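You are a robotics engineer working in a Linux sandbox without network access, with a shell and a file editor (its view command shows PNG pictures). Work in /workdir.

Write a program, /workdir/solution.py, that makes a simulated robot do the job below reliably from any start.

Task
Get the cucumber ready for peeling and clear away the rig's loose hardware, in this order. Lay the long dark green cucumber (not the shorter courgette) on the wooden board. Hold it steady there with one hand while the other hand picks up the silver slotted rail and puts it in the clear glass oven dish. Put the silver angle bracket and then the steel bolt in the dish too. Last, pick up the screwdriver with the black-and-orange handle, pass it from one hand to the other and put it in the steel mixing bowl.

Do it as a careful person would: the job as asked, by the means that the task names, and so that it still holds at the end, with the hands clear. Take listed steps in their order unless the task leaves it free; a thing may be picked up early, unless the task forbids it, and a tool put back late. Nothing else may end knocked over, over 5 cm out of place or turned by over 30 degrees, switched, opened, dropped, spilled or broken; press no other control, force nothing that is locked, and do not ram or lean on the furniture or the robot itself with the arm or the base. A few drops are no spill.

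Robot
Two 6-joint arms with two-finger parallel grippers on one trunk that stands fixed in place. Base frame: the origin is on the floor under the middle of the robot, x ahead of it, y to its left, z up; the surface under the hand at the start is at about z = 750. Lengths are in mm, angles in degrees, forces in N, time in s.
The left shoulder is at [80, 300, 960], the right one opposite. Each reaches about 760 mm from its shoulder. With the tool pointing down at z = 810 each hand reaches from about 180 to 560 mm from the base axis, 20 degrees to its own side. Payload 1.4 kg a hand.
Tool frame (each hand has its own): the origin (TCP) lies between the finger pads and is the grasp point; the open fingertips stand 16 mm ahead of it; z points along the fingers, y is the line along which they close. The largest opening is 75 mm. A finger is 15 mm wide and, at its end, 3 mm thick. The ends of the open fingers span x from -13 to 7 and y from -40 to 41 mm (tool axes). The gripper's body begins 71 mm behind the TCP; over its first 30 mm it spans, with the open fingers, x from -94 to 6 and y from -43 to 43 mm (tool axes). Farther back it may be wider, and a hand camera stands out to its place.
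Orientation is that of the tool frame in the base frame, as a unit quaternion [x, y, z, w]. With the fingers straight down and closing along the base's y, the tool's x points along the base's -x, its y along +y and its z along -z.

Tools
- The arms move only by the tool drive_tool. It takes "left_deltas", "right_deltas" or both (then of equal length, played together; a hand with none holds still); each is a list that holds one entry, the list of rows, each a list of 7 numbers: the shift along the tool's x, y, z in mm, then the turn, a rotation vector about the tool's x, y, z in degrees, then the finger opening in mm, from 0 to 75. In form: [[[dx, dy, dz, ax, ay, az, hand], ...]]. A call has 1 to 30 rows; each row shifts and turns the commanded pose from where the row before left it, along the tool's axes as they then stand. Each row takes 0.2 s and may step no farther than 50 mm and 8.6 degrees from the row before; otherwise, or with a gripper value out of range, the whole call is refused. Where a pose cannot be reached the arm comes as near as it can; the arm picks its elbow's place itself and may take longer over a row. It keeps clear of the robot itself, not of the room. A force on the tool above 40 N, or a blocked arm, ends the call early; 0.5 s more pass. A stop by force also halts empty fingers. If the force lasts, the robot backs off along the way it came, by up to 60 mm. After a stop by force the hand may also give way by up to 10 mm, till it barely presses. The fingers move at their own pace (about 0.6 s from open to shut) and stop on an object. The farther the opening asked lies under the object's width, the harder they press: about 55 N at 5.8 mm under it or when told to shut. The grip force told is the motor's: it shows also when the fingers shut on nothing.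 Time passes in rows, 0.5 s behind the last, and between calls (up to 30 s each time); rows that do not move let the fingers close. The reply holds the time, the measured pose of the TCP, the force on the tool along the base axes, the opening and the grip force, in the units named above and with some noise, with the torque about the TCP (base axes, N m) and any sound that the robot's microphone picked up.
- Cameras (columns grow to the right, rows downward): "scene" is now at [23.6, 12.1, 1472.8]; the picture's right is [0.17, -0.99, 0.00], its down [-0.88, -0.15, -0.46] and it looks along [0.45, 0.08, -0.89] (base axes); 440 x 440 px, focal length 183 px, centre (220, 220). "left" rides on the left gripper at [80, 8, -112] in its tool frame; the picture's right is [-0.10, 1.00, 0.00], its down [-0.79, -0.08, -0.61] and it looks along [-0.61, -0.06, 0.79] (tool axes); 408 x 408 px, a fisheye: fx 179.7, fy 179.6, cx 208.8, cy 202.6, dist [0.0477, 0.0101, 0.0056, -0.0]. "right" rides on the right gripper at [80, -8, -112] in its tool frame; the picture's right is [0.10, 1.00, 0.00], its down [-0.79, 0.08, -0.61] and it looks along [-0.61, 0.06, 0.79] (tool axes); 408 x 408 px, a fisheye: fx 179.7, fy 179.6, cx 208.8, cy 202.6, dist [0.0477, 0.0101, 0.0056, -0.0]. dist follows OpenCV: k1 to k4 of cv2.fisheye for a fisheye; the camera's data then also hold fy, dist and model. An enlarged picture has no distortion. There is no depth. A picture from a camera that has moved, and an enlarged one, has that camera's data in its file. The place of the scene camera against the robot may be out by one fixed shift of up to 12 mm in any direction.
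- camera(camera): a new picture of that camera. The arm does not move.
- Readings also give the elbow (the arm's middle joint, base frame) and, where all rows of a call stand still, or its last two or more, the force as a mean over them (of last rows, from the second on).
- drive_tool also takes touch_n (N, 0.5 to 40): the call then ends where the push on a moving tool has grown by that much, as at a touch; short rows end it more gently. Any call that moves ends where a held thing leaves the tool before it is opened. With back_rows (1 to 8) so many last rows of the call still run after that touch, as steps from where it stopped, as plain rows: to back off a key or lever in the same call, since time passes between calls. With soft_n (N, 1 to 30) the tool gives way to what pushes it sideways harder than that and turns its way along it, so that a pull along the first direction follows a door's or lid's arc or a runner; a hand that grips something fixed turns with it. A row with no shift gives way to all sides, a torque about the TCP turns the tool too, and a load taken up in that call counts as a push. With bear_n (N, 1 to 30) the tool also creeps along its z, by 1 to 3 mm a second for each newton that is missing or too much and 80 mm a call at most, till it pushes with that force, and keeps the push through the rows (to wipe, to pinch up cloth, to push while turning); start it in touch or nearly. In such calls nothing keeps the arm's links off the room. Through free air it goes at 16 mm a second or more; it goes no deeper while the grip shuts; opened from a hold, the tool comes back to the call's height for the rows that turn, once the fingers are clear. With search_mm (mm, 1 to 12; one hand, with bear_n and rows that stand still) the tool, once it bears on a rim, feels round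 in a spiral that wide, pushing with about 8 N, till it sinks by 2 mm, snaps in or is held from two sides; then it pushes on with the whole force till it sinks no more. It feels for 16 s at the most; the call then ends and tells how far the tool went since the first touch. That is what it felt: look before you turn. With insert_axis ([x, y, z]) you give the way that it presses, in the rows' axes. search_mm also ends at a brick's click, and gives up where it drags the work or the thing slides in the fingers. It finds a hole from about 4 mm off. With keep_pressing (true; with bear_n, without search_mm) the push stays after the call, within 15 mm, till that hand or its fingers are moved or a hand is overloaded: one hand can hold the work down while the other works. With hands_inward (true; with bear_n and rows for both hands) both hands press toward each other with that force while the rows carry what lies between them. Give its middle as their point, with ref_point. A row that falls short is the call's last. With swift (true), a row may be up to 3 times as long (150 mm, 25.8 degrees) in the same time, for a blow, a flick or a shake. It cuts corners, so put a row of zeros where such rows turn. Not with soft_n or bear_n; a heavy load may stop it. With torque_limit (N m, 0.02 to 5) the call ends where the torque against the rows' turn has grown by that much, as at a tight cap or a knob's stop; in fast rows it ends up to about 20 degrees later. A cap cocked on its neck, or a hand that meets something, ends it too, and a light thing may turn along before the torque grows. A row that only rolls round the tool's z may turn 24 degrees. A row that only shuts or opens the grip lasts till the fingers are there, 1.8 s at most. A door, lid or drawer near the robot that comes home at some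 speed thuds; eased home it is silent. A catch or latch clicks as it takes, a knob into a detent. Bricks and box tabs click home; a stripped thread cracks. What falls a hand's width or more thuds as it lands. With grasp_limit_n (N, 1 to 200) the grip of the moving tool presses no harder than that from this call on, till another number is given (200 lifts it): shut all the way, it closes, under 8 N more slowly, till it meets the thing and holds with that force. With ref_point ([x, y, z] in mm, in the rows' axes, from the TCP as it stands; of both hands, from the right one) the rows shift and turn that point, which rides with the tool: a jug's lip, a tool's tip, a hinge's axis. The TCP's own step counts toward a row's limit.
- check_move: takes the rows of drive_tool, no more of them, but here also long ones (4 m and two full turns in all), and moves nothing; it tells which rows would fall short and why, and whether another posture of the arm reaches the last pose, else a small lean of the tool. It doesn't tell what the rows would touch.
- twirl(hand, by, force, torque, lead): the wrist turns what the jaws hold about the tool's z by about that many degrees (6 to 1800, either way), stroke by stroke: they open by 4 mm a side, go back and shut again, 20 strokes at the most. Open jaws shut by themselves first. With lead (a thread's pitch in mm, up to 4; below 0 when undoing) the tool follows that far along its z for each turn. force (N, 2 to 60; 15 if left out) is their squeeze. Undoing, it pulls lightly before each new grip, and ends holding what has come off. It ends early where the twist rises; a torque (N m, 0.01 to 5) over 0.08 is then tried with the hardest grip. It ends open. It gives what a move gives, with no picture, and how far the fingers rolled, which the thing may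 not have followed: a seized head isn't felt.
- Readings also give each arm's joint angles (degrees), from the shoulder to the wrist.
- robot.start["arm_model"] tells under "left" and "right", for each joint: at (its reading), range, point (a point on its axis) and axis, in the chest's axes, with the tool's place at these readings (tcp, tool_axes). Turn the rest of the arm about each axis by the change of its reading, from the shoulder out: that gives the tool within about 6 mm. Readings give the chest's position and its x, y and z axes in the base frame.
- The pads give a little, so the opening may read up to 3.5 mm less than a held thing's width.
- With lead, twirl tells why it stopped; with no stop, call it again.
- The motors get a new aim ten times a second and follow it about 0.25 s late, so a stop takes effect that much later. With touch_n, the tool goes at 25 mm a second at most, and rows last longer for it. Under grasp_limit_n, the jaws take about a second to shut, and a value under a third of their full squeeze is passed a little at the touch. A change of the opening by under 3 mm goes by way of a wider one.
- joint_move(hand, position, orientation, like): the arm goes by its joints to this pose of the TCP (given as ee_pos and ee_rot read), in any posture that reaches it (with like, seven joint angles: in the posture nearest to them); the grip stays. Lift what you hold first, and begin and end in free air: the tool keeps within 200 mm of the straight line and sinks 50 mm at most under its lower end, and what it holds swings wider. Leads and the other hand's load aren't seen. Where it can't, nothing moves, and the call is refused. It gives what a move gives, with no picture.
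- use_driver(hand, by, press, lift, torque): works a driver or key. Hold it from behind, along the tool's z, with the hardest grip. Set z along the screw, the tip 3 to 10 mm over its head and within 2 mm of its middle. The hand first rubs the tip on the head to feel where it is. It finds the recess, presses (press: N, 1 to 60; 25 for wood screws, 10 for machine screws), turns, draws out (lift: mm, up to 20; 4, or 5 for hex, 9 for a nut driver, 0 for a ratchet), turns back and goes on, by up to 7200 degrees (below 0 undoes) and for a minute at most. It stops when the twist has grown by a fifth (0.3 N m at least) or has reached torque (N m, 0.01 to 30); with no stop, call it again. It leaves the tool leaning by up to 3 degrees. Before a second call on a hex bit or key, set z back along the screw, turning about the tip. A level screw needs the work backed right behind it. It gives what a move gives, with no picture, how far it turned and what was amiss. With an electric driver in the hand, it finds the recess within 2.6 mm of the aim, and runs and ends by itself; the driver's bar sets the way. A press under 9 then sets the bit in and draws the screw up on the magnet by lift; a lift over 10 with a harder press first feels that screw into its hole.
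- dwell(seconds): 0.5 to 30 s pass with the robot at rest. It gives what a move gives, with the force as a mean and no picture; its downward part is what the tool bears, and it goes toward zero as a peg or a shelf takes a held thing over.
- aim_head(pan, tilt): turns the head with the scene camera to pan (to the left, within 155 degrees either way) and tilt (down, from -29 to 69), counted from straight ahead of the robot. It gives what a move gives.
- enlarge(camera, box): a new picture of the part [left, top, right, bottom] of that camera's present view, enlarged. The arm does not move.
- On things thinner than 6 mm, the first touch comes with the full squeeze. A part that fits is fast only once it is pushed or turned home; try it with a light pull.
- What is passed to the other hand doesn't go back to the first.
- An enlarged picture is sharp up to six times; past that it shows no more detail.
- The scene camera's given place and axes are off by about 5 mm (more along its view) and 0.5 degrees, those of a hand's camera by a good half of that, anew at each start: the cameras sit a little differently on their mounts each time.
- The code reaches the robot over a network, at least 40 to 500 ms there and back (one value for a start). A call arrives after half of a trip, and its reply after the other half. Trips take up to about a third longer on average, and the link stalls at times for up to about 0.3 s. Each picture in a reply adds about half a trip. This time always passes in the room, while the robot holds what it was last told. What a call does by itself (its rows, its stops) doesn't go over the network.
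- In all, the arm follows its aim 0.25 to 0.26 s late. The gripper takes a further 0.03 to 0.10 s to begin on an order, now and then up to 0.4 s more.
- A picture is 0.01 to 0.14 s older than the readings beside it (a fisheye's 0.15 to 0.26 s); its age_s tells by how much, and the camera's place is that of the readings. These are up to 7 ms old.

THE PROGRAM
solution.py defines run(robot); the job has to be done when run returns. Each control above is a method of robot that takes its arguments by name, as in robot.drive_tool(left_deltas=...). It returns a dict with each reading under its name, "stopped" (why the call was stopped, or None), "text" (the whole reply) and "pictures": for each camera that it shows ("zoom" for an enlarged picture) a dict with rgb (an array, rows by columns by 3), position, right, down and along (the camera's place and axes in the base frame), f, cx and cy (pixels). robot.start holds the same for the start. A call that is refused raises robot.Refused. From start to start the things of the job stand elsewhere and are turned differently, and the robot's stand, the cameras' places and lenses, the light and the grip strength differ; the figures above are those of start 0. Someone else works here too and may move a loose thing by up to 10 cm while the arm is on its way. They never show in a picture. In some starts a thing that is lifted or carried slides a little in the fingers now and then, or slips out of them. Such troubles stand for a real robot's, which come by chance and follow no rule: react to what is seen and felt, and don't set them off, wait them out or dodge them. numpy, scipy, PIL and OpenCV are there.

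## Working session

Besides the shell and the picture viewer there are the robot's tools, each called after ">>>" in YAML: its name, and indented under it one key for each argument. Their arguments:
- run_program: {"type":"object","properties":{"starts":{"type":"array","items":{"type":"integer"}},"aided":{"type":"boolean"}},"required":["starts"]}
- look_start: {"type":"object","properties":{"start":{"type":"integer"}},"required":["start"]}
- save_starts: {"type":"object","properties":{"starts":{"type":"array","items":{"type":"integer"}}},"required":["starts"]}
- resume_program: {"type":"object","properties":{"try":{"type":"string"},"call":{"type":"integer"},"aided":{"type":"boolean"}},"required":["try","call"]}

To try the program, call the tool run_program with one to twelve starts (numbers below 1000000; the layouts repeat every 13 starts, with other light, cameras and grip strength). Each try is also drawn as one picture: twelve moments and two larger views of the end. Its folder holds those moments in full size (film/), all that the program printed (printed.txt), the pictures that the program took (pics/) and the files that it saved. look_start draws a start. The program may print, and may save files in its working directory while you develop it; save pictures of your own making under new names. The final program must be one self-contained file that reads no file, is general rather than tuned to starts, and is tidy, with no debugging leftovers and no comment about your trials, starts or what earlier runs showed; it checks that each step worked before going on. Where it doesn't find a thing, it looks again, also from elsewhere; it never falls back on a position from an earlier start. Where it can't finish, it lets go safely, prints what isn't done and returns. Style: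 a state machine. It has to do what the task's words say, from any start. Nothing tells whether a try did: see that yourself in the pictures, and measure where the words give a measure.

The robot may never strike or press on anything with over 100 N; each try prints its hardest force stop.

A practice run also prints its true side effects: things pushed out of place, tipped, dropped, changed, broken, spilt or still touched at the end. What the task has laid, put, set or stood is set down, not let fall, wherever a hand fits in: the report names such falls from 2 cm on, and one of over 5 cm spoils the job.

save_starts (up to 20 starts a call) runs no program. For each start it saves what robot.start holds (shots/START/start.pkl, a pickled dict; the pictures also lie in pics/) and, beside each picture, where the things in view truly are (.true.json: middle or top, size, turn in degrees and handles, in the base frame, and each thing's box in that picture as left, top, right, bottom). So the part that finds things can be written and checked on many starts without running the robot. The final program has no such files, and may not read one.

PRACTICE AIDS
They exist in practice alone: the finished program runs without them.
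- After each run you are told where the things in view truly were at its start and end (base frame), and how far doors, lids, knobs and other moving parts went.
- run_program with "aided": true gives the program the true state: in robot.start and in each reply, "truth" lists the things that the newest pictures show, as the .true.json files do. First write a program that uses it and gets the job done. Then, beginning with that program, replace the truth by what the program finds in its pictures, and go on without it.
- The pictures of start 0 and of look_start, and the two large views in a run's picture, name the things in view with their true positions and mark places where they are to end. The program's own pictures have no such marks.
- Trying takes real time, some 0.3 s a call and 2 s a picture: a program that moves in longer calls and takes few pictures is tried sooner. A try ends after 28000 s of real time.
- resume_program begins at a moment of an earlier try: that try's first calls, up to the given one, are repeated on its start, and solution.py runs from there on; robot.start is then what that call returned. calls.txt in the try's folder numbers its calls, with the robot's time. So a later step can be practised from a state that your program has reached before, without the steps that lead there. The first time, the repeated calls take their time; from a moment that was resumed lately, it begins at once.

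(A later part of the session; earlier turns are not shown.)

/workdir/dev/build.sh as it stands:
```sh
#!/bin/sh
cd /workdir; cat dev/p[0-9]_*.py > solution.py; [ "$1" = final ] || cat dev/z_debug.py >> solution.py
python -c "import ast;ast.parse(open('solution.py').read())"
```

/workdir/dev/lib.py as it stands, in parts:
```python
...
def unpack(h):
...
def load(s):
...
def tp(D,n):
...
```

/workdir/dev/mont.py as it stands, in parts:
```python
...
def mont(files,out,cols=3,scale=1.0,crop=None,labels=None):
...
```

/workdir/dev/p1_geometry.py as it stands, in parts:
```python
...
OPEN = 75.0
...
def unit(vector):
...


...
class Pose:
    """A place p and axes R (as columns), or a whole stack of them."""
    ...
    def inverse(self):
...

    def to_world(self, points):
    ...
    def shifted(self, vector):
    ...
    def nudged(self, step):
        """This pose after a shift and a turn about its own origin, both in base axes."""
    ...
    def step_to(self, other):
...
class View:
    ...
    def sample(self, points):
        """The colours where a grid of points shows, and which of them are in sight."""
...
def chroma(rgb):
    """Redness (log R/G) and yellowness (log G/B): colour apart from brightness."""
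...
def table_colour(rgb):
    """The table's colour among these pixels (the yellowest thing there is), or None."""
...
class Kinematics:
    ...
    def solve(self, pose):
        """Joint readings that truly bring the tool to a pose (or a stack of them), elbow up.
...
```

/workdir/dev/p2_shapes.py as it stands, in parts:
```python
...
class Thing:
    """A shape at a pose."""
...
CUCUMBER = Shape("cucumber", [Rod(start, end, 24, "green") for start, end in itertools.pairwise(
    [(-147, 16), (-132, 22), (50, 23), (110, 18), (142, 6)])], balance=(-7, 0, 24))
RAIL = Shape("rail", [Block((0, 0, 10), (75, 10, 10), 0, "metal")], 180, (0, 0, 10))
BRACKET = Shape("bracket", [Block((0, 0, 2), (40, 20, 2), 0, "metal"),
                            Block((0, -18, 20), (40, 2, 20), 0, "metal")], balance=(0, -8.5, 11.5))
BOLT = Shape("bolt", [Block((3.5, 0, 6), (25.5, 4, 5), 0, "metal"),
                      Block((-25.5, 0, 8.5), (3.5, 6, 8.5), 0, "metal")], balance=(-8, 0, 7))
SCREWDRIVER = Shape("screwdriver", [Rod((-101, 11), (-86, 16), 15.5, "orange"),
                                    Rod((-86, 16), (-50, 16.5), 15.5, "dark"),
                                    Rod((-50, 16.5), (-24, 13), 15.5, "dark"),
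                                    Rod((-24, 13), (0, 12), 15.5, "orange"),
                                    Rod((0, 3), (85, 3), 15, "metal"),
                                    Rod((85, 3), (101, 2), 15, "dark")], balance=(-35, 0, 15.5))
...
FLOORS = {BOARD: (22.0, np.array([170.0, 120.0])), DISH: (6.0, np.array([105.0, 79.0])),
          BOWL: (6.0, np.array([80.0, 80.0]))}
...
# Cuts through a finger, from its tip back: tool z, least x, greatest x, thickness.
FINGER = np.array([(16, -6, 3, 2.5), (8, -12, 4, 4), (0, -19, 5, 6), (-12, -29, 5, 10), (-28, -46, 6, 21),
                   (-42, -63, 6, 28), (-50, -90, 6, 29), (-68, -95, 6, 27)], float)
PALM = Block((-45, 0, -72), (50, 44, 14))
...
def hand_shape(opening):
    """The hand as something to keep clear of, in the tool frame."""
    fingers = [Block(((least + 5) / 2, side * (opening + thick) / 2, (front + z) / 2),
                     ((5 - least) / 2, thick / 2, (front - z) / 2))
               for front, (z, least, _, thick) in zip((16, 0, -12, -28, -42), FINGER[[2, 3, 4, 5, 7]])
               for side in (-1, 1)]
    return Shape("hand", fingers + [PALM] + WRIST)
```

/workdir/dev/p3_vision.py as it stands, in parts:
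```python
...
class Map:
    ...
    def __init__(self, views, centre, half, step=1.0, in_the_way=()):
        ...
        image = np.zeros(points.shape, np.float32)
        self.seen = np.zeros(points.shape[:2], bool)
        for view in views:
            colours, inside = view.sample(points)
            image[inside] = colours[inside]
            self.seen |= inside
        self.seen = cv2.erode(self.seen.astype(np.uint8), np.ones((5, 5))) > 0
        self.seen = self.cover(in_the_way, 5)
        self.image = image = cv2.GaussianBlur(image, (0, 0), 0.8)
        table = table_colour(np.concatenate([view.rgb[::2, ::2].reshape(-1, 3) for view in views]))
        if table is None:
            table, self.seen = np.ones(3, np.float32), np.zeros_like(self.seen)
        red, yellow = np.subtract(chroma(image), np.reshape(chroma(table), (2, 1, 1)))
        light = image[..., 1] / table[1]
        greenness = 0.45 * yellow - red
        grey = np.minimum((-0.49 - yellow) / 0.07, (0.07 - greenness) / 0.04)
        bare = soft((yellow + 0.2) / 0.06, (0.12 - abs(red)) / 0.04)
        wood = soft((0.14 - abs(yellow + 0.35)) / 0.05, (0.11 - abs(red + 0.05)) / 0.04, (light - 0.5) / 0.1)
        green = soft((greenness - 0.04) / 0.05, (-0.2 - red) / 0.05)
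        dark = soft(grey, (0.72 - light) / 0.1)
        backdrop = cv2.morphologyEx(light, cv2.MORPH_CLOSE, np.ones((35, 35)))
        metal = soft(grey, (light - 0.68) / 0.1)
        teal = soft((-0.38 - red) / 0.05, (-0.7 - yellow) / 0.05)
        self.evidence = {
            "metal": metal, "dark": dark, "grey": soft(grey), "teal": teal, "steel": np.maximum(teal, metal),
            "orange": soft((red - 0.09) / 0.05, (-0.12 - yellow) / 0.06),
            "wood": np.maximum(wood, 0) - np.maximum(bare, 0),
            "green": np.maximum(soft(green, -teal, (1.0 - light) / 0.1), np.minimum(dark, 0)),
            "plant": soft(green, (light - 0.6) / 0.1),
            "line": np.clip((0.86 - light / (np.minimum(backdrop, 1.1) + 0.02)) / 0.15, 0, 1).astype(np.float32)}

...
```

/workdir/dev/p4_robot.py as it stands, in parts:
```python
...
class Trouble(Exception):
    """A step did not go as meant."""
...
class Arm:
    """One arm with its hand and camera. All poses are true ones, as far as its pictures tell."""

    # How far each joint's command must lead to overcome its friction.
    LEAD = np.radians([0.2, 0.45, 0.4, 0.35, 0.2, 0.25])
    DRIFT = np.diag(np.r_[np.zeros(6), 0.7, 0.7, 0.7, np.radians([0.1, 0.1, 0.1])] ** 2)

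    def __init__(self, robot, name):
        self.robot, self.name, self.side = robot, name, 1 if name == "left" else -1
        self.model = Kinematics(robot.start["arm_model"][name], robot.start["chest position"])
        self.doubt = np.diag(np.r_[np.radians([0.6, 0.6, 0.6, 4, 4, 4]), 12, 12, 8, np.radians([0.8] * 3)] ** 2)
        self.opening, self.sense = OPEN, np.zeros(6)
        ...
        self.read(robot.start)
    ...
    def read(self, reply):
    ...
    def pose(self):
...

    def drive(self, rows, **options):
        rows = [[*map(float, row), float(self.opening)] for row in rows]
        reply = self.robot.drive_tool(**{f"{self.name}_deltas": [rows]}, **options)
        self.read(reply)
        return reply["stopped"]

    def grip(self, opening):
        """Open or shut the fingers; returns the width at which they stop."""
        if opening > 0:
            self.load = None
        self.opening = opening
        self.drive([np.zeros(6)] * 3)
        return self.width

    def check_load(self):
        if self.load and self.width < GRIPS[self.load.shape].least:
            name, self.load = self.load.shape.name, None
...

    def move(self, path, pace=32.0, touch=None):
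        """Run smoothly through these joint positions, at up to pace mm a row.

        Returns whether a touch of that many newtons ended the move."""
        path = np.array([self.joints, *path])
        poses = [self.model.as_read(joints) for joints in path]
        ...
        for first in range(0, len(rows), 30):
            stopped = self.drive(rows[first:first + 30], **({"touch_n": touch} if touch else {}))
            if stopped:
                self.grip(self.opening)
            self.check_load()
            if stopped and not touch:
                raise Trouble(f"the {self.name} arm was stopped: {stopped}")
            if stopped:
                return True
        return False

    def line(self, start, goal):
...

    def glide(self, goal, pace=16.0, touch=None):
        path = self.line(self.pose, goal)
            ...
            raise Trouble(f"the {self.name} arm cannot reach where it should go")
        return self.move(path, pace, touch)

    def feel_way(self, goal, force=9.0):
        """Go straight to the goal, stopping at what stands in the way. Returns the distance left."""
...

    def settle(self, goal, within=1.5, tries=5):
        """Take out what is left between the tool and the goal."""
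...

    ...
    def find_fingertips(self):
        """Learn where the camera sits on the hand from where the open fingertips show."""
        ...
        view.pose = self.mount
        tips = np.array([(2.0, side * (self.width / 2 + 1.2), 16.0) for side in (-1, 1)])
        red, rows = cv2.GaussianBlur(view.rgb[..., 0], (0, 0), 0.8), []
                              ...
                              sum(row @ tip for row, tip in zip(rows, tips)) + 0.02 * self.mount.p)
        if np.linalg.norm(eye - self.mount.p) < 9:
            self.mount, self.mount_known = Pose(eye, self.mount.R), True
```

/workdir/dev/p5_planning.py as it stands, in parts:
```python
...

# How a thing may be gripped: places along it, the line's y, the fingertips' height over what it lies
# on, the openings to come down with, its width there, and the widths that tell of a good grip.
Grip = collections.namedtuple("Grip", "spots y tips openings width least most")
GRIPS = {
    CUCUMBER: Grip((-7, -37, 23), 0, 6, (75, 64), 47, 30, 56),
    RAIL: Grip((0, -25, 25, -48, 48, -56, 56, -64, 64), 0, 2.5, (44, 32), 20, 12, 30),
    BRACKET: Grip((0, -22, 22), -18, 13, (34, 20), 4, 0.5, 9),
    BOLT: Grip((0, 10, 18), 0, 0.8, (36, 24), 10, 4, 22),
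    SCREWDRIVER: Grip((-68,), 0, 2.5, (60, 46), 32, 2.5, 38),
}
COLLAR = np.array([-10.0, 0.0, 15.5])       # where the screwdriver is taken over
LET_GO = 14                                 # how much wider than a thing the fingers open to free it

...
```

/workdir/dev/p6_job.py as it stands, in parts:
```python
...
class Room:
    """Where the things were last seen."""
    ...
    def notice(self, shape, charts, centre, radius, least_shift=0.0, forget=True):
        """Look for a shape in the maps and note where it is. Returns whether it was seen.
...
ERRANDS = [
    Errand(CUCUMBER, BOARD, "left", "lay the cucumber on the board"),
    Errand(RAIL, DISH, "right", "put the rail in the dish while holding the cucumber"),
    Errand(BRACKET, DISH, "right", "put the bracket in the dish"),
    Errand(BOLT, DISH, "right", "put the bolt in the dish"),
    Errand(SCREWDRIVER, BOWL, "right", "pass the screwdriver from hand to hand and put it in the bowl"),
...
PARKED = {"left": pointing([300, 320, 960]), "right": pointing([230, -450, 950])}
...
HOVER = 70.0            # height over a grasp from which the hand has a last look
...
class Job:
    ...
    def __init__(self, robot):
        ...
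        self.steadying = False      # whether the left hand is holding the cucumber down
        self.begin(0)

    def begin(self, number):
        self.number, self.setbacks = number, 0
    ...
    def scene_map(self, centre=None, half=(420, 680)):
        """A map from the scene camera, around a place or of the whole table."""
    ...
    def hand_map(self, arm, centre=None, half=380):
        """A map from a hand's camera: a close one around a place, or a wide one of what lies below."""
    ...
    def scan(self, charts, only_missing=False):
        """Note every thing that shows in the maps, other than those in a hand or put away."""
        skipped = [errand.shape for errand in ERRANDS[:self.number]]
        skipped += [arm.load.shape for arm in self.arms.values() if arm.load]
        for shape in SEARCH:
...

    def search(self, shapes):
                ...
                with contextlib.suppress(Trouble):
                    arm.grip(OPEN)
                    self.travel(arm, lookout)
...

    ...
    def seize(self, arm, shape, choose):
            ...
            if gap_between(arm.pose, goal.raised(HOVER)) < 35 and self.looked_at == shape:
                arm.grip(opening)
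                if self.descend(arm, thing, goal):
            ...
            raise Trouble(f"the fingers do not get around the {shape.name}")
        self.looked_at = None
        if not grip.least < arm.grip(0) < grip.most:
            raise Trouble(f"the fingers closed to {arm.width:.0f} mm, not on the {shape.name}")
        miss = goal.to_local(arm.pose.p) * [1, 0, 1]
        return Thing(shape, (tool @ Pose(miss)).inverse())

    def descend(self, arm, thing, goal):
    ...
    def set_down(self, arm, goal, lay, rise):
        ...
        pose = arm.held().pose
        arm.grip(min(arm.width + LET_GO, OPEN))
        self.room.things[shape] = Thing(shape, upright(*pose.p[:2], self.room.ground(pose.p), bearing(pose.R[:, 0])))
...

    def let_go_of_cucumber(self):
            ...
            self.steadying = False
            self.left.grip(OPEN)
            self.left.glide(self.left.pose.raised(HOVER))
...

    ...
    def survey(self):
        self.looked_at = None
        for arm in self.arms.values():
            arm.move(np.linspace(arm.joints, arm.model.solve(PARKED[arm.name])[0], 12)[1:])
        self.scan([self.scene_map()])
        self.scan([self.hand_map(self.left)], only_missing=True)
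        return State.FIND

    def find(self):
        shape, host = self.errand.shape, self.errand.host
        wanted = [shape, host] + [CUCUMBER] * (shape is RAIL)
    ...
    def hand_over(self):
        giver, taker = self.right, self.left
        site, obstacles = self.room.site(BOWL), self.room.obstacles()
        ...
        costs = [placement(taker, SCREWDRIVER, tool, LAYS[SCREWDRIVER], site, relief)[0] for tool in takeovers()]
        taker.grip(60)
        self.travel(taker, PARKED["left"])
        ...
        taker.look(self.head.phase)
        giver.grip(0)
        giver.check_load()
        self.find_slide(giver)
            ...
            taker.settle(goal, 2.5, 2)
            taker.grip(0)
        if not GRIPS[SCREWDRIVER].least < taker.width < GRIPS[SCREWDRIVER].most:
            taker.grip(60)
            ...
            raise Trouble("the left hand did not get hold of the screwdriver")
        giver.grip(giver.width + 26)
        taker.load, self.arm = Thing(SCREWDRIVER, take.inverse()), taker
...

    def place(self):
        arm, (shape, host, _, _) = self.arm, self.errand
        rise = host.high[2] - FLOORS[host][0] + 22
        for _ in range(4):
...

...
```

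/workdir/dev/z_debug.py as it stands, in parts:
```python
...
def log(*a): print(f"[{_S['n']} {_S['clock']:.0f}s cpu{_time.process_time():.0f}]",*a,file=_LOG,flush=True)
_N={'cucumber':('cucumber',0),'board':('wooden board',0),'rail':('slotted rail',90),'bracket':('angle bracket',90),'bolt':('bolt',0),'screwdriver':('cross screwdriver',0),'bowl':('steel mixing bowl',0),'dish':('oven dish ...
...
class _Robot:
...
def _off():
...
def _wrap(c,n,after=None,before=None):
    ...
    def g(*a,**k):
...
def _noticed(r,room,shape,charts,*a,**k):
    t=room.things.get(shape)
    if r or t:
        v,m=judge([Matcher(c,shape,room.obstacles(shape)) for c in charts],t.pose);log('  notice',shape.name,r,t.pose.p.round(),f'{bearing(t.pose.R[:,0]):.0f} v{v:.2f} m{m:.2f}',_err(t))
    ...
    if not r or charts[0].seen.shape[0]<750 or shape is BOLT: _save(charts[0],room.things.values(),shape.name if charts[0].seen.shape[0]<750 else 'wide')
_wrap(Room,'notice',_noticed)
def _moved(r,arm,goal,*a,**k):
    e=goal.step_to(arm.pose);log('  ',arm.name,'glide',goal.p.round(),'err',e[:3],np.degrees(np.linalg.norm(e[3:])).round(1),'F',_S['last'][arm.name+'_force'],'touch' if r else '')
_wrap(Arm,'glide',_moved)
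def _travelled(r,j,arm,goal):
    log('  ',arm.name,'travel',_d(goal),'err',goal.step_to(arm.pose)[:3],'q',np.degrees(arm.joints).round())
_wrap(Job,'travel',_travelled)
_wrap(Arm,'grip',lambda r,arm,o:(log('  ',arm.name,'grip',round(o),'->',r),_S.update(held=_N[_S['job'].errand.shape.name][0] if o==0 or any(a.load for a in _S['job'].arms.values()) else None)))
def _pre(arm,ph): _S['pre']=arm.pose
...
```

View /workdir/view/a.png

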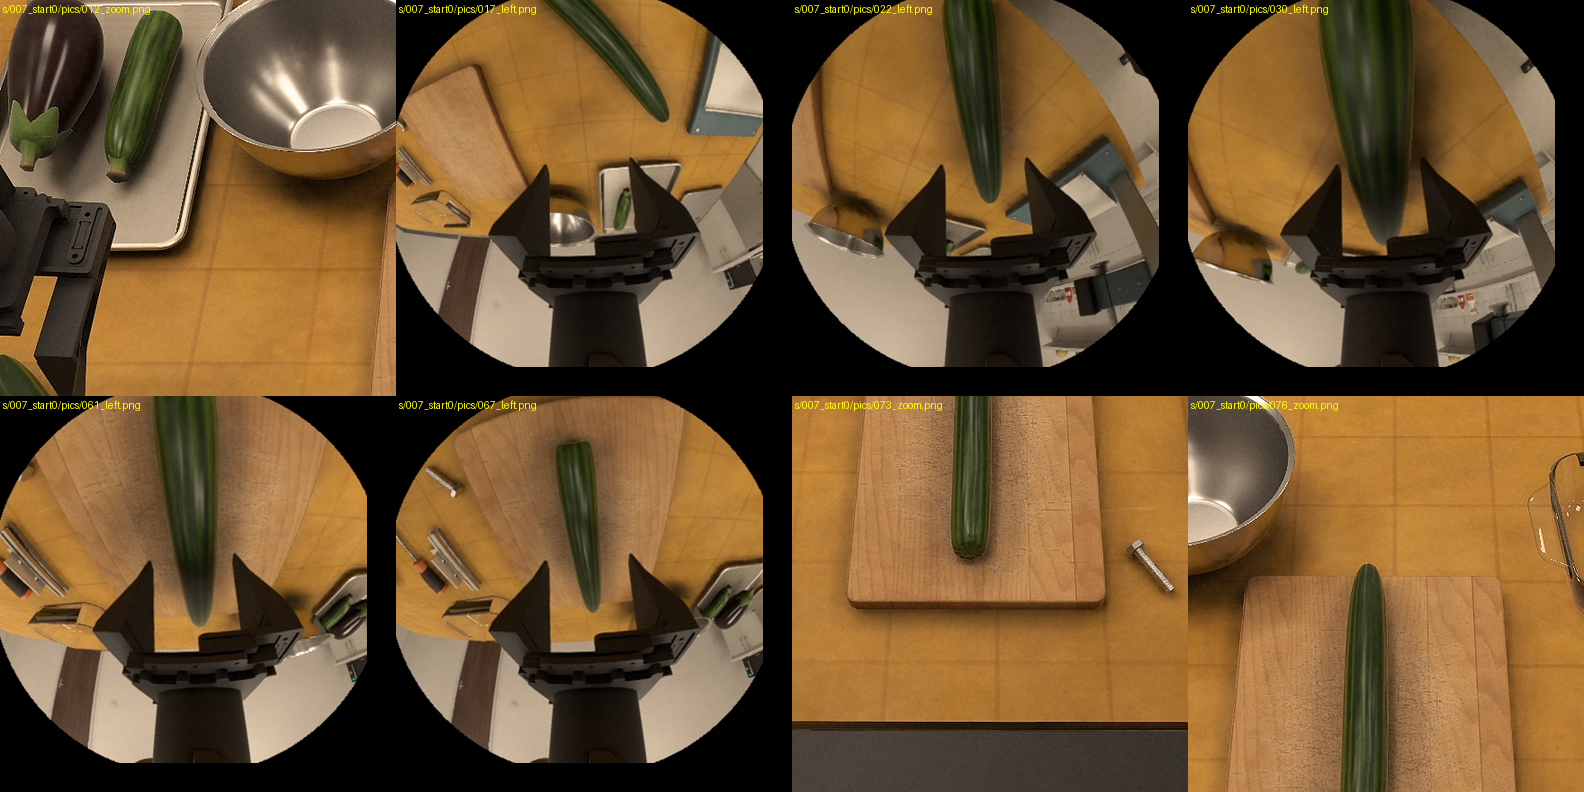

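```bash
cd /workdir && cat dev/a5.py; cat > dev/c1.py <<'E'
exec(open('dev/lib.py').read())
from mont import mont
ims=[]
for s in (0,1,2,3,6,7,8,10):
    D=load(s); P=tp(D,'cucumber')
    if s==0: print(D.keys(), [(h['tag'],h['n']) for h in D['hand']])
    print(s,D['truth']['cucumber'])
    x,y=np.meshgrid(np.arange(-180,181,.75),np.arange(-45,46,.75))
    pts=P.to_world(np.stack([x,y,np.full_like(x,24.)],-1))
    im=np.zeros(pts.shape,np.float32)
    for t in D['tiles']:
        v=unpack(t);c,i=v.sample(pts);im[i]=c[i]
    ims.append(Image.fromarray(np.clip(im*1.3,0,255).astype(np.uint8)))
    hs=[h for h in D['hand'] if 'cuc' in h['tag'] or 'left' in h['tag']][:2]
    for h in hs:
        v=unpack(h['fish']);c,i=v.sample(pts);c[~i]=0
        ims.append(Image.fromarray(np.clip(c*1.3,0,255).astype(np.uint8)))
    while len(ims)%3: ims.append(Image.new('RGB',(10,10)))
mont(ims,'view/a.png',3)
E
PYTHONPATH=dev python -c "__file__='dev/c1.py';exec(open('dev/c1.py').read())"
```

```text
import sys; sys.path.insert(0,'dev')
from lib import *
from mont import mont
g=lambda p:750.
ims=[]
NAMES.update(gourd=('bottle gourd',0),gauge=('sizing gauge',90))
def loc(sh,charts,others,c,r,v):
    ms=[Matcher(ch,sh,others) for ch in charts];p=locate(ms,g,np.array(c,float),r,v)
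    if p is None: return None
    t=Thing(sh,p);t.visible,t.match=judge(ms,p);return t
for s in (0,1,2,3,6,7,8,10):
    D=load(s);t0=time.time()
    vs=[unpack(t) for t in D['tiles']]
    for v in vs: v.hide(Thing(hand_shape(75),pointing([190,330,950])).clouds()+Thing(hand_shape(75),pointing([230,-450,950])).clouds())
    ch=Map(vs,(540,0),(400,620));found=[];out=f'{s} '
    for sh,c,r,v in [(BOARD,(400,0),400,.4),(BOWL,(680,200),260,.4),(DISH,(650,-250),260,.4),(GOURD,(350,-500),300,.3),(CUCUMBER,(400,200),600,.85),(SCREWDRIVER,(400,-200),500,.4),(RAIL,(400,-200),500,.4),(BRACKET,(400,-200),500,.4),(BOLT,(400,-200),500,.4)]:
        t=loc(sh,[ch],[f for f in found if f and f.shape.name not in('board','dish')],c,r,v);found.append(t);out+=f'{sh.name[:4]} {err(D,t)}|'
    print(out,round(time.time()-t0,1));out='    hand ';F={f.shape.name:f for f in found if f}
    if s==8: draw(ch,found).save('view/b.png')
    for h in D['hand']:
        n={v[0]:k for k,v in NAMES.items()}.get(h['tag'])
        if h['tag']=='home' and h['n']=='left':
            hc=Map([unpack(h['fish'])],(400,400),400,1.5)
            out+=f'HOME cuc {err(D,loc(CUCUMBER,[hc],[],(400,300),500,.85))} gau {err(D,loc(GAUGE,[hc],[],(350,600),300,.4))}|'
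        if not n or n=='gourd': continue
        sh=globals()[n.upper()];c=tp(D,n).p
        hc=Map([unpack(h['fish']),unpack(h['zoom'])],c,200)
        t=loc(sh,[hc],[f for k,f in F.items() if k not in('board','dish',n)],c,120,.4);out+=f'{n[:4]} {err(D,t)}|'
    print(out)Traceback (most recent call last):
  File "<string>", line 1, in <module>
    __file__='dev/c1.py';exec(open('dev/c1.py').read())
                         ~~~~^^^^^^^^^^^^^^^^^^^^^^^^^^
  File "<string>", line 1, in <module>
    __file__='dev/c1.py';exec(open('dev/c1.py').read())
    ^^^^^^^^^^^^^^^^^^^^^^^^^^^^^^^
  File "<string>", line 3, in <module>
  File "/workdir/dev/p1_geometry.py", line 7, in <module>
    import cv2
ModuleNotFoundError: No module named 'cv2'
```

View /workdir/view/a.png

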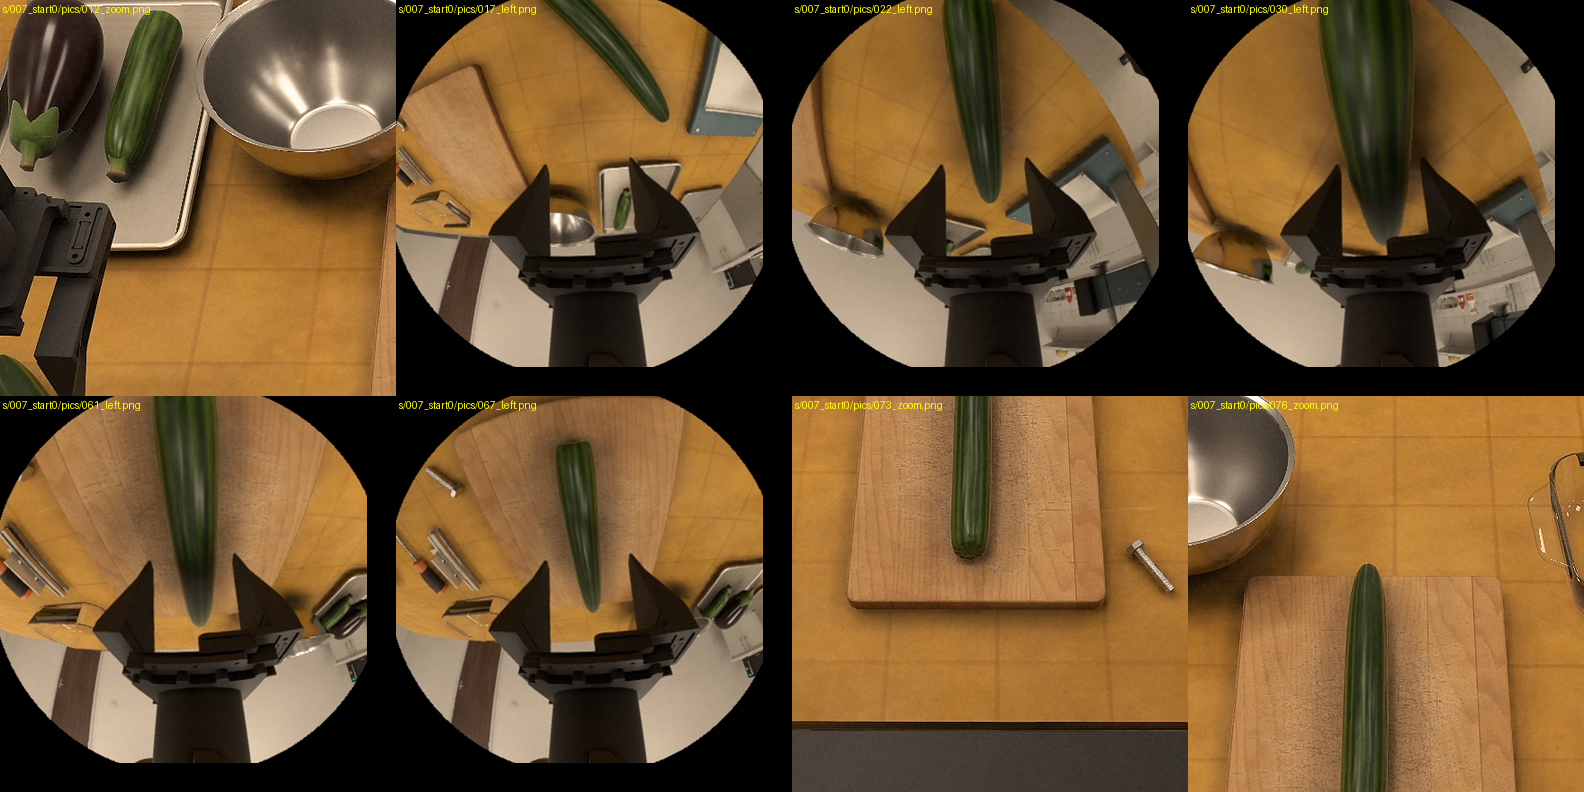

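```bash
cd /workdir && sed -i "1s/.*/from lib import */" dev/c1.py && python dev/c1.py | cut -c1-400
```

```text
dict_keys(['truth', 'hand', 'start', 'tiles', 'phase', 'dish', 'bowl', 'off']) [('home', 'right'), ('slotted rail', 'right'), ('angle bracket', 'right'), ('bolt', 'right'), ('cross screwdriver', 'right'), ('dish', 'right'), ('home', 'left'), ('cucumber', 'left'), ('bowl', 'left')]
0 {'name': 'cucumber', 'centre': [330.0, 365.0, 774.0], 'size': [296.0, 47.0, 49.0], 'yaw': 39.0, 'tilt': 0, 'foot_top_z': [750.0, 799.0]}
1 {'name': 'cucumber', 'centre': [264.0, 309.0, 774.0], 'size': [296.0, 47.0, 49.0], 'yaw': 98.0, 'tilt': 0, 'foot_top_z': [750.0, 799.0]}
2 {'name': 'cucumber', 'centre': [274.0, 394.0, 774.0], 'size': [296.0, 47.0, 49.0], 'yaw': 123.0, 'tilt': 0, 'foot_top_z': [750.0, 799.0]}
3 {'name': 'cucumber', 'centre': [361.0, 343.0, 774.0], 'size': [296.0, 47.0, 49.0], 'yaw': -34.0, 'tilt': 0, 'foot_top_z': [750.0, 799.0]}
6 {'name': 'cucumber', 'centre': [302.0, 461.0, 774.0], 'size': [296.0, 47.0, 49.0], 'yaw': -2.0, 'tilt': 0, 'foot_top_z': [750.0, 799.0]}
7 {'name': 'cucumber', 'centre': [298.0, 344.0, 774.0], 'size': [296.0, 47.0, 49.0], 'yaw': 125.0, 'tilt': 0, 'foot_top_z': [750.0, 799.0]}
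8 {'name': 'cucumber', 'centre': [263.0, 300.0, 774.0], 'size': [296.0, 47.0, 49.0], 'yaw': -62.0, 'tilt': 0, 'foot_top_z': [750.0, 799.0]}
10 {'name': 'cucumber', 'centre': [331.0, 386.0, 774.0], 'size': [296.0, 47.0, 49.0], 'yaw': 126.0, 'tilt': 0, 'foot_top_z': [750.0, 799.0]}
```

View /workdir/view/a.png

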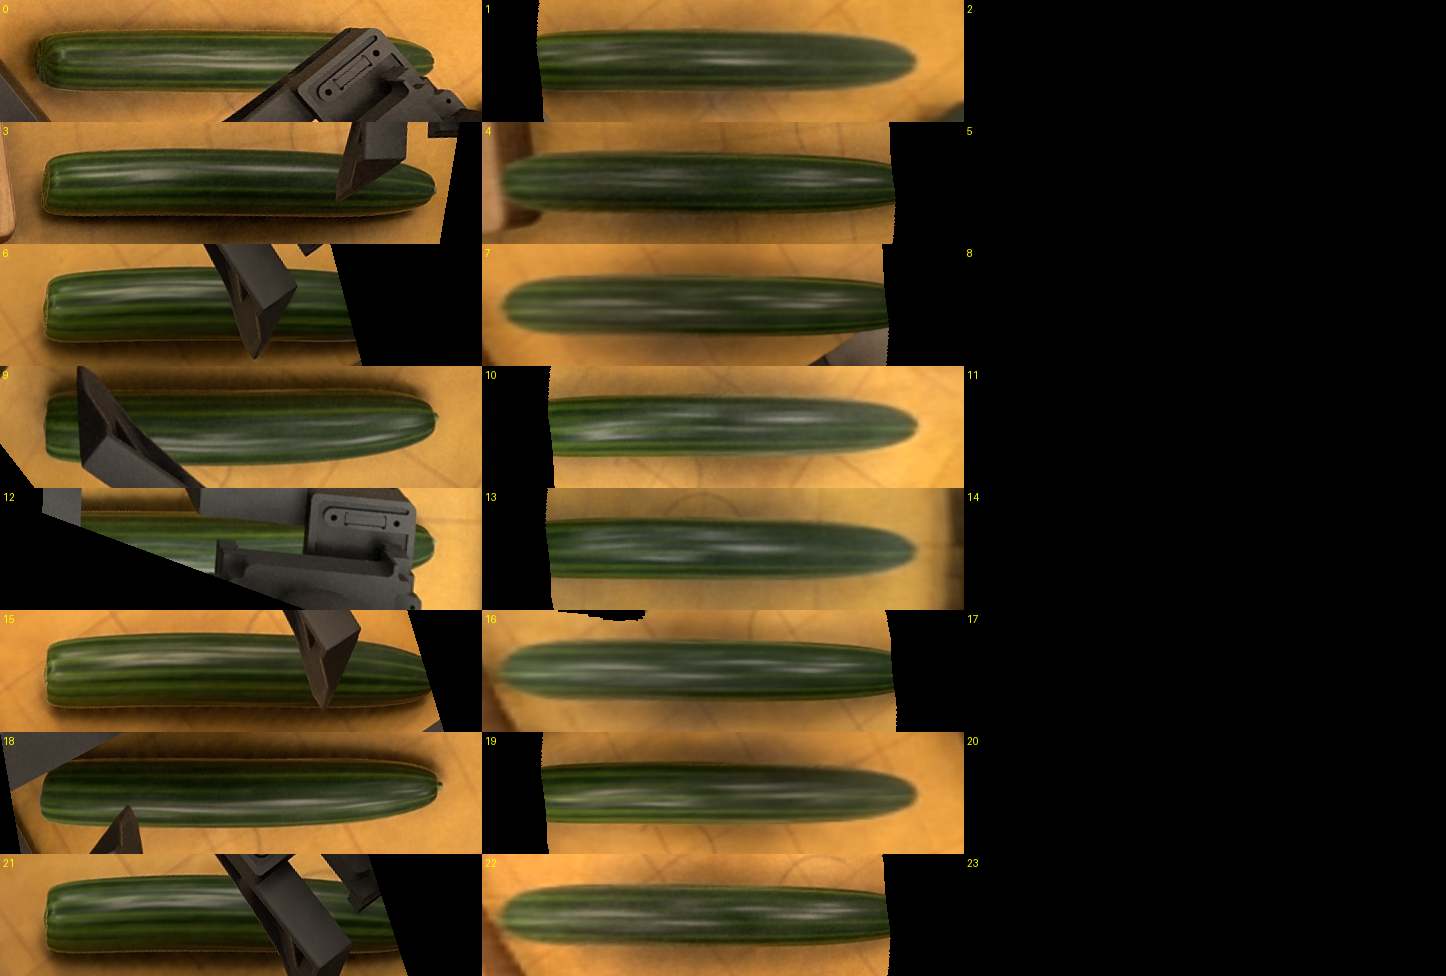

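```bash
cd /workdir && cat > dev/c2.py <<'E'
from lib import *
np.set_printoptions(precision=2,linewidth=220)
for s in (0,1,3,6,7):
    D=load(s); P=tp(D,'cucumber')
    for tag in ('cucumber','home'):
        h=[h for h in D['hand'] if h['tag']==tag and h['n']=='left'][0]
        v=unpack(h['fish']);tab=table_colour(v.rgb[::2,::2].reshape(-1,3))
        x,y=np.meshgrid(np.r_[-170,-155,-140,-120,-90,0,90,120,135,145,155,170].astype(float),np.arange(-6,7,2.))
        c,i=v.sample(P.to_world(np.stack([x,y,np.full_like(x,26.)],-1)));c=c.mean(0)
        r,ye=np.subtract(chroma(c),np.reshape(chroma(tab),(2,1)));l=c[:,1]/tab[1]
        print(s,tag[:3],' '.join(f'{a*100:3.0f},{b*100:3.0f},{d*100:3.0f}' if k else '     -     ' for a,b,d,k in zip(r,ye,l,i.all(0))))
E
python dev/c2.py
```

```text
0 cuc      -           -           -      -45,-26, 50 -40,-39, 52 -36,-57, 59 -43,-37, 47 -40,-40, 57 -30,-33, 63  -7,-16,112  -2, -3,114  -0,  2,108
0 hom  -8,-33, 15   1,  0, 69 -55, 13, 43 -45,-27, 55 -43,-32, 58 -40,-44, 62 -45,-35, 53 -47,-28, 53 -38,-20, 51  -6,-16,107  -2, -0,111  -2, -2,114
1 cuc  -6,-40,112 -45,-16, 59 -47,-30, 62 -45,-35, 54 -39,-49, 48 -52,-26, 38 -43,-47, 51 -50,-27, 42      -           -           -           -     
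1 hom  -1,-32, 73  -3, -3, 50 -49,-20, 58 -44,-32, 57 -50,-18, 43 -43,-47, 54 -48,-33, 48 -54,-21, 47 -51,-16, 44  -4, -7, 96   2, 13, 98   3, 10, 88
3 cuc      -           -           -      -50, -7, 56 -38,-44, 70 -42,-39, 41 -40,-38, 53 -39,-34, 59 -31,-25, 60  -6,-13,115  -1,  3,115   2,  7,107
3 hom  -2, -1,109  -1, -1, 99 -58, 19, 48 -54, -5, 49 -49,-18, 52 -40,-40, 48 -37,-52, 61 -42,-36, 52 -39,-10, 46  -9,-15,118  -3,  2,116  -1,  2,111
6 cuc      -           -           -      -51, -7, 49 -41,-37, 61 -37,-50, 54 -42,-35, 50 -40,-40, 62 -29,-33, 67  -4,-10,101   4,  5, 88   4,  2, 46
6 hom      -           -           -           -      -51,-15, 53 -44,-38, 54 -38,-50, 63 -48,-28, 48 -44,-16, 47  -7,-15,105  -2, -1,109      -     
7 cuc   2,  4, 62 -40,-24, 70 -41,-34, 76 -39,-40, 74 -36,-47, 71 -40,-43, 50 -41,-39, 52 -53,-11, 39      -           -           -           -     
7 hom   1,  4,103   0, -3,100 -43,-36, 69 -40,-42, 68 -44,-32, 53 -44,-39, 54 -58,-11, 42 -54,-15, 42 -51,-11, 40  -7,-11, 80   1,  4, 92   3,  6, 84
```

```bash
cd /workdir && cat > dev/c3.py <<'E'
from lib import *
out=[]
for f in sorted(glob.glob('runs/00[56]_start*/data.pkl')):
    D=pickle.load(open(f,'rb'))
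    for n in ('left','right'):
        res=[]
        for h in D['hand']:
            if h['n']!=n or 'tips' not in h: continue
            class R:
                start=D['start']
                def enlarge(s,**k): return {'pictures':{'zoom':h['tips']['pic']}}
            a=Arm.__new__(Arm);a.robot=R();a.name=n;a.width=h['fish']['width'];a.mount_known=False
            pic=h['tips']['pic'];m=Pose(*h['fish']['tool']).inverse()@Pose(h['fish']['p'],h['fish']['R']);a.mount=m
            a.find_fingertips()
            if a.mount_known: res.append(a.mount.p-m.p)
            else: res.append(np.full(3,np.nan))
        res=np.array(res);print(f[5:16],n,len(res),np.isfinite(res[:,0]).sum(),np.nanmean(res,0),np.nanstd(res,0));out.append(np.nanmedian(res,0))
print(np.nanmean(out,0),np.nanstd(out,0))
E
python dev/c3.py 2>&1 | grep -v Warn
```

```text
  res=np.array(res);print(f[5:16],n,len(res),np.isfinite(res[:,0]).sum(),np.nanmean(res,0),np.nanstd(res,0));out.append(np.nanmedian(res,0))
  var = nanvar(a, axis=axis, dtype=dtype, out=out, ddof=ddof,
  res=np.array(res);print(f[5:16],n,len(res),np.isfinite(res[:,0]).sum(),np.nanmean(res,0),np.nanstd(res,0));out.append(np.nanmedian(res,0))
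005_start0/ left 3 2 [-6.  -4.5  3.8] [0.1 0.  0. ]
005_start0/ right 6 3 [-5.8  0.8  0.9] [0.1 0.1 0.3]
005_start1/ left 3 3 [-7.   2.3  2.1] [0.  0.1 0.2]
005_start1/ right 6 0 [nan nan nan] [nan nan nan]
005_start10 left 3 2 [-2.5  1.  -0.7] [0.1 0.  0. ]
005_start10 right 6 5 [-7.8 -1.9  1.5] [0.1 0.1 0.2]
005_start2/ left 3 2 [-3.9  1.   1. ] [0.1 0.  0.1]
005_start2/ right 6 5 [-6.9 -0.8  3.4] [0.3 0.2 0.7]
005_start3/ left 3 3 [ 0.8 -0.2 -3.1] [0.1 0.  0.2]
005_start3/ right 6 5 [-2.   0.8 -1.1] [0.1 0.  0.1]
005_start6/ left 3 3 [-2.3 -1.8  3.9] [0.1 0.1 0.2]
005_start6/ right 6 4 [-0.8 -2.6 -1.7] [0.1 0.  0.1]
005_start7/ left 3 0 [nan nan nan] [nan nan nan]
005_start7/ right 6 4 [-3.4  1.8  1.3] [0.1 0.1 0.2]
005_start8/ left 3 3 [-7.5 -0.8  2.8] [0.1 0.  0.1]
005_start8/ right 6 5 [-3.  -2.2  2.9] [0.1 0.  0.1]
Traceback (most recent call last):
  File "/workdir/dev/c3.py", line 8, in <module>
    if h['n']!=n or 'tips' not in h: continue
       ~^^^^^
KeyError: 'n'
```

```bash
cd /workdir && sed -i 's/(2.0, side \* (self.width \/ 2 + 1.2), 16.0)/(6.0, side * (self.width \/ 2 + 1.4), 15.0)/; s/self.mount.p) < 9:/self.mount.p) < 11:/' dev/p4_robot.py && sed -i 's/00\[56\]/005/' dev/c3.py && python dev/c3.py 2>&1 | grep -v Warn; sed -n 30,40p runs/007_start0/calls.txt | cut -c1-250
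```

```text
005_start0/ left 3 3 [-1.9 -4.5  2.6] [0.  0.1 0.2]
005_start0/ right 6 3 [-1.7  0.8 -0.4] [0.1 0.1 0.3]
005_start1/ left 3 3 [-2.8  2.4  0.8] [0.  0.1 0.2]
005_start1/ right 6 4 [-1.2 -0.   6.2] [0.3 0.  0.2]
005_start10 left 3 2 [ 1.7  1.  -1.7] [0.1 0.  0.2]
005_start10 right 6 5 [-3.7 -1.9  0.3] [0.1 0.1 0.2]
005_start2/ left 3 2 [ 0.1  1.1 -0.1] [0.  0.  0.2]
005_start2/ right 6 2 [-2.8 -1.   2.3] [0.2 0.  0.3]
005_start3/ left 3 3 [ 5.  -0.1 -4.3] [0.  0.  0.2]
005_start3/ right 6 5 [ 2.1  0.8 -2.3] [0.1 0.1 0.1]
005_start6/ left 3 3 [ 1.9 -1.7  2.7] [0.2 0.  0.3]
005_start6/ right 6 5 [ 3.  -2.8 -3.6] [0.6 0.4 1.4]
005_start7/ left 3 3 [-4.5 -0.3  3.6] [0.1 0.1 0. ]
005_start7/ right 6 4 [0.7 1.8 0.1] [0.1 0.1 0.2]
005_start8/ left 3 3 [-3.4 -0.7  1.7] [0.1 0.  0.2]
005_start8/ right 6 5 [ 1.1 -2.3  1.7] [0.1 0.1 0.3]
[-0.4 -0.5  0.6] [2.7 1.7 2.6]
30 48.5 s drive_tool
31 48.8 s camera
32 49.4 s enlarge
33 51.1 s drive_tool
34 52.5 s drive_tool
35 53.7 s drive_tool
36 55.0 s drive_tool
37 56.8 s drive_tool
38 58.0 s drive_tool
39 59.4 s drive_tool
40 60.6 s drive_tool
```

```bash
cd /workdir && python - <<'E'
import re
def sub(f,a,b,n=1):
    s=open(f).read(); assert s.count(a)>=1,(f,a); open(f,'w').write(s.replace(a,b) if n==0 else s.replace(a,b,n))
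f='dev/p2_shapes.py'
sub(f,"""FINGER = np.array([(16, -6, 3, 2.5), (8, -12, 4, 4), (0, -19, 5, 6), (-12, -29, 5, 10), (-28, -46, 6, 21),
                   (-42, -63, 6, 28), (-50, -90, 6, 29), (-68, -95, 6, 27)], float)""",
"""FINGER = np.array([(16, -5, 6, 2.5), (8, -12, 7, 4), (0, -19, 7, 6), (-12, -29, 7, 10), (-28, -46, 7, 21),
                   (-42, -63, 7, 28), (-50, -90, 7, 29), (-68, -95, 7, 27)], float)""")
sub(f,"((least + 5) / 2,","((least + 7) / 2,");sub(f,"((5 - least) / 2,","((7 - least) / 2,")
f='dev/p3_vision.py'
sub(f,"""        self.image = image = cv2.GaussianBlur(image, (0, 0), 0.8)
        table = table_colour(np.concatenate([view.rgb[::2, ::2].reshape(-1, 3) for view in views]))
        if table is None:
            table, self.seen = np.ones(3, np.float32), np.zeros_like(self.seen)
        red,""","""        table = table_colour(np.concatenate([view.rgb[::2, ::2].reshape(-1, 3) for view in views]))
        if table is None:
            table, self.seen = np.ones(3, np.float32), np.zeros_like(self.seen)
        self.evidence = self.weigh(cv2.GaussianBlur(image, (0, 0), 0.8), table)

    def weigh(self, image, table):
        \"\"\"For each kind of surface, how much each pixel looks like it, judged against the table's colour.\"\"\"
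        red,""")
sub(f,"        self.evidence = {\n","        return {\n")
f='dev/p4_robot.py'
sub(f,'''    def drive(self, rows, **options):
        rows = [[*map(float, row), float(self.opening)] for row in rows]
        reply = self.robot.drive_tool(**{f"{self.name}_deltas": [rows]}, **options)
        self.read(reply)
        return reply["stopped"]

    def grip(self, opening):
        """Open or shut the fingers; returns the width at which they stop."""
        if opening > 0:
            self.load = None
        self.opening = opening
        self.drive([np.zeros(6)] * 3)
        return self.width
''','''    def drive(self, rows, **options):
        rows = [[*map(float, row), float(self.opening)] for row in rows]
        reply = self.robot.drive_tool(**{f"{self.name}_deltas": [rows]}, **options)
        self.read(reply)
        return reply["stopped"]

    def open(self, opening=OPEN):
        self.load, self.opening = None, min(opening, OPEN)
        self.drive(self.STILL)

    def shut(self, grip):
        """Close the fingers as this Grip asks. Returns whether they have stopped on the thing."""
        self.opening = 0
        self.drive(self.STILL, grasp_limit_n=grip.squeeze)
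        return grip.least < self.width < grip.most
''')
sub(f,"    DRIFT = np","    STILL = np.zeros((3, 6))\n    DRIFT = np")
sub(f,'''    def move(self, path, pace=32.0, touch=None):
        """Run smoothly through these joint positions, at up to pace mm a row.

        Returns whether a touch of that many newtons ended the move."""
''','''    def move(self, path, pace=32.0):
        """Run smoothly through these joint positions, at up to pace mm a row."""
''')
sub(f,'''            stopped = self.drive(rows[first:first + 30], **({"touch_n": touch} if touch else {}))
            if stopped:
                self.grip(self.opening)
            self.check_load()
            if stopped and not touch:
                raise Trouble(f"the {self.name} arm was stopped: {stopped}")
            if stopped:
                return True
        return False
''','''            stopped = self.drive(rows[first:first + 30])
            if stopped:
                self.drive(self.STILL)
            self.check_load()
            if stopped:
                raise Trouble(f"the {self.name} arm was stopped: {stopped}")
''')
sub(f,"def glide(self, goal, pace=16.0, touch=None):","def glide(self, goal, pace=16.0):")
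sub(f,"        return self.move(path, pace, touch)","        self.move(path, pace)")
s=open(f).read();a=s.index("    def feel_way");b=s.index("    def settle")
s=s[:a]+'''    def feel_way(self, goal, stride=11.0):
        """Go straight to the goal in steps so short that the soft joints only nudge what is in the way.

        Returns the distance left where the tool stops following, or 0."""
        start, step = self.pose, self.pose.step_to(goal)
        way, count = unit(step[:3]), 1 + int(np.linalg.norm(step[:3]) / stride)
        for part in np.arange(1, count + 1) / count:
            stage = start.nudged(part * step)
            self.glide(stage, 8)
            lagging = self.pose
            if (stage.p - lagging.p) @ way > 4:
                self.glide(lagging.shifted(5 * way), 8)
                if (self.pose.p - lagging.p) @ way < 2:
                    return (goal.p - self.pose.p) @ way
        return 0.0

'''+s[b:]
open(f,'w').write(s)
f='dev/p5_planning.py'
s=open(f).read();a=s.index("# How a thing may be gripped");b=s.index("COLLAR =")
s=s[:a]+'''# How a thing may be gripped: places along it, the line's y, the fingertips' height over what it lies
# on, the openings to come down with, its width there, the widths that tell of a good grip, and the
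# force in N that it stands (200 is no limit).
Grip = collections.namedtuple("Grip", "spots y tips openings width least most squeeze")
GRIPS = {
    CUCUMBER: Grip((-7, -37, 23), 0, 6, (75, 64), 47, 33, 56, 14),
    RAIL: Grip((0, -25, 25, -48, 48, -56, 56, -64, 64), 0, 2.5, (44, 32), 20, 12, 30, 200),
    BRACKET: Grip((0, -22, 22), -18, 13, (34, 20), 4, 0.5, 9, 200),
    BOLT: Grip((0, 10, 18), 0, 0.8, (36, 24), 10, 4, 22, 200),
    SCREWDRIVER: Grip((-68,), 0, 2.5, (60, 46), 32, 2.5, 38, 200),
}
'''+s[b:]
open(f,'w').write(s)
f='dev/p6_job.py'
sub(f,"arm.grip(OPEN)","arm.open()",0);sub(f,"self.left.grip(OPEN)","self.left.open()")
sub(f,"arm.grip(opening)","arm.open(opening)")
sub(f,"if not grip.least < arm.grip(0) < grip.most:","if not arm.shut(grip):")
sub(f,"arm.grip(min(arm.width + LET_GO, OPEN))","arm.open(arm.width + LET_GO)",0)
sub(f,"taker.grip(60)","taker.open(60)",0)
sub(f,"""        giver.grip(0)
        giver.check_load()""","""        giver.shut(grip)
        giver.check_load()""")
sub(f,"""            taker.grip(0)
        if not GRIPS[SCREWDRIVER].least < taker.width < GRIPS[SCREWDRIVER].most:""","""            taker.shut(grip)
        if not grip.least < taker.width < grip.most:""")
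sub(f,"giver.grip(giver.width + 26)","giver.open(giver.width + 26)");sub(f,"        taker.grip(0)\n","        taker.shut(grip)\n")
sub(f,"giver, taker = self.right, self.left","giver, taker, grip = self.right, self.left, GRIPS[SCREWDRIVER]")
sub(f,"rise = host.high[2] - FLOORS[host][0] + 22","rise = max(host.high[2] - FLOORS[host][0] + 22, HOVER)")
sub(f,"""        skipped = [errand.shape for errand in ERRANDS[:self.number]]
""","""        skipped = [errand.shape for errand in ERRANDS[1:self.number]] + [CUCUMBER] * self.steadying
""")
sub(f,"""        self.looked_at = None
        for arm in self.arms.values():
            arm.move(np.linspace(arm.joints, arm.model.solve(PARKED[arm.name])[0], 12)[1:])
        self.scan([self.scene_map()])
        self.scan([self.hand_map(self.left)], only_missing=True)
""","""        for arm in self.arms.values():
            arm.move(np.linspace(arm.joints, arm.model.solve(PARKED[arm.name])[0], 12)[1:])
        charts = [self.scene_map(), self.hand_map(self.left)]
        self.scan(charts[:1])
        self.scan(charts[1:], only_missing=True)
        self.room.things.pop(CUCUMBER, None)
        self.room.notice(CUCUMBER, charts, Room.MIDDLE, 800)
""")
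sub(f,"        self.begin(0)\n\n    def begin","        self.looked_at = None       # the shape that a hand has just seen from above\n        self.begin(0)\n\n    def begin")
f='dev/z_debug.py'
sub(f,"""_wrap(Arm,'grip',lambda r,arm,o:(log('  ',arm.name,'grip',round(o),'->',r),_S.update(held=_N[_S['job'].errand.shape.name][0] if o==0 or any(a.load for a in _S['job'].arms.values()) else None)))""",
"""def _gripped(r,arm,*a):
    log('  ',arm.name,'grip',round(arm.opening),'->',arm.width,_S['last'][arm.name+'_grasp_force']);_S.update(held=_N[_S['job'].errand.shape.name][0] if arm.opening==0 or any(a.load for a in _S['job'].arms.values()) else None)
_wrap(Arm,'open',_gripped);_wrap(Arm,'shut',_gripped)
_wrap(Map,'weigh',before=lambda m,im,t:m.__dict__.update(image=im,table=t))
def _dump(room,shape,charts,a,k,before):
    pk=lambda T:{s.name:(t.pose.p,t.pose.R) for s,t in T.items()}
    for c in charts:
        if not hasattr(c,'file'):
            _S['maps']+=1;c.file=f"c{_S['maps']:03d}.npz";np.savez_compressed(c.file,image=np.round(c.image).clip(0,255).astype(np.uint8),seen=c.seen,eye=c.eye,origin=c.origin,table=c.table)
    _pickle.dump(dict(n=_S['n'],shape=shape.name,files=[c.file for c in charts],a=a,k=k,before=pk(before),after=pk(room.things),truth=dict(_S['truth']),off=_off()),_NOT);_NOT.flush()
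_NOT=open('notices.pkl','wb')""")
sub(f,"    t=room.things.get(shape)\n","    t=room.things.get(shape);_dump(room,shape,charts,a,k,_S['before'])\n")
sub(f,"_wrap(Room,'notice',_noticed)","_wrap(Room,'notice',_noticed,lambda room,*a,**k:_S.update(before={s:Thing(s,t.pose) for s,t in room.things.items()}))")
sub(f,"""def _moved(r,arm,goal,*a,**k):
    e=""","""def _moved(r,arm,goal,*a,**k):
    if a==(8,) and np.linalg.norm(goal.p-arm.pose.p)<3: return
    e=""")
sub(f,",'touch' if r else '')",")")
sub(f,"_wrap(Arm,'glide',_moved)","_wrap(Arm,'glide',_moved)\n_wrap(Arm,'feel_way',lambda r,arm,g:log('  ',arm.name,'feel',g.p.round(),'left',round(r,1),'err',g.step_to(arm.pose)[:3]))")
E
grep -n "\.grip(" dev/p*.py; dev/build.sh
```

```text
(no output)
```

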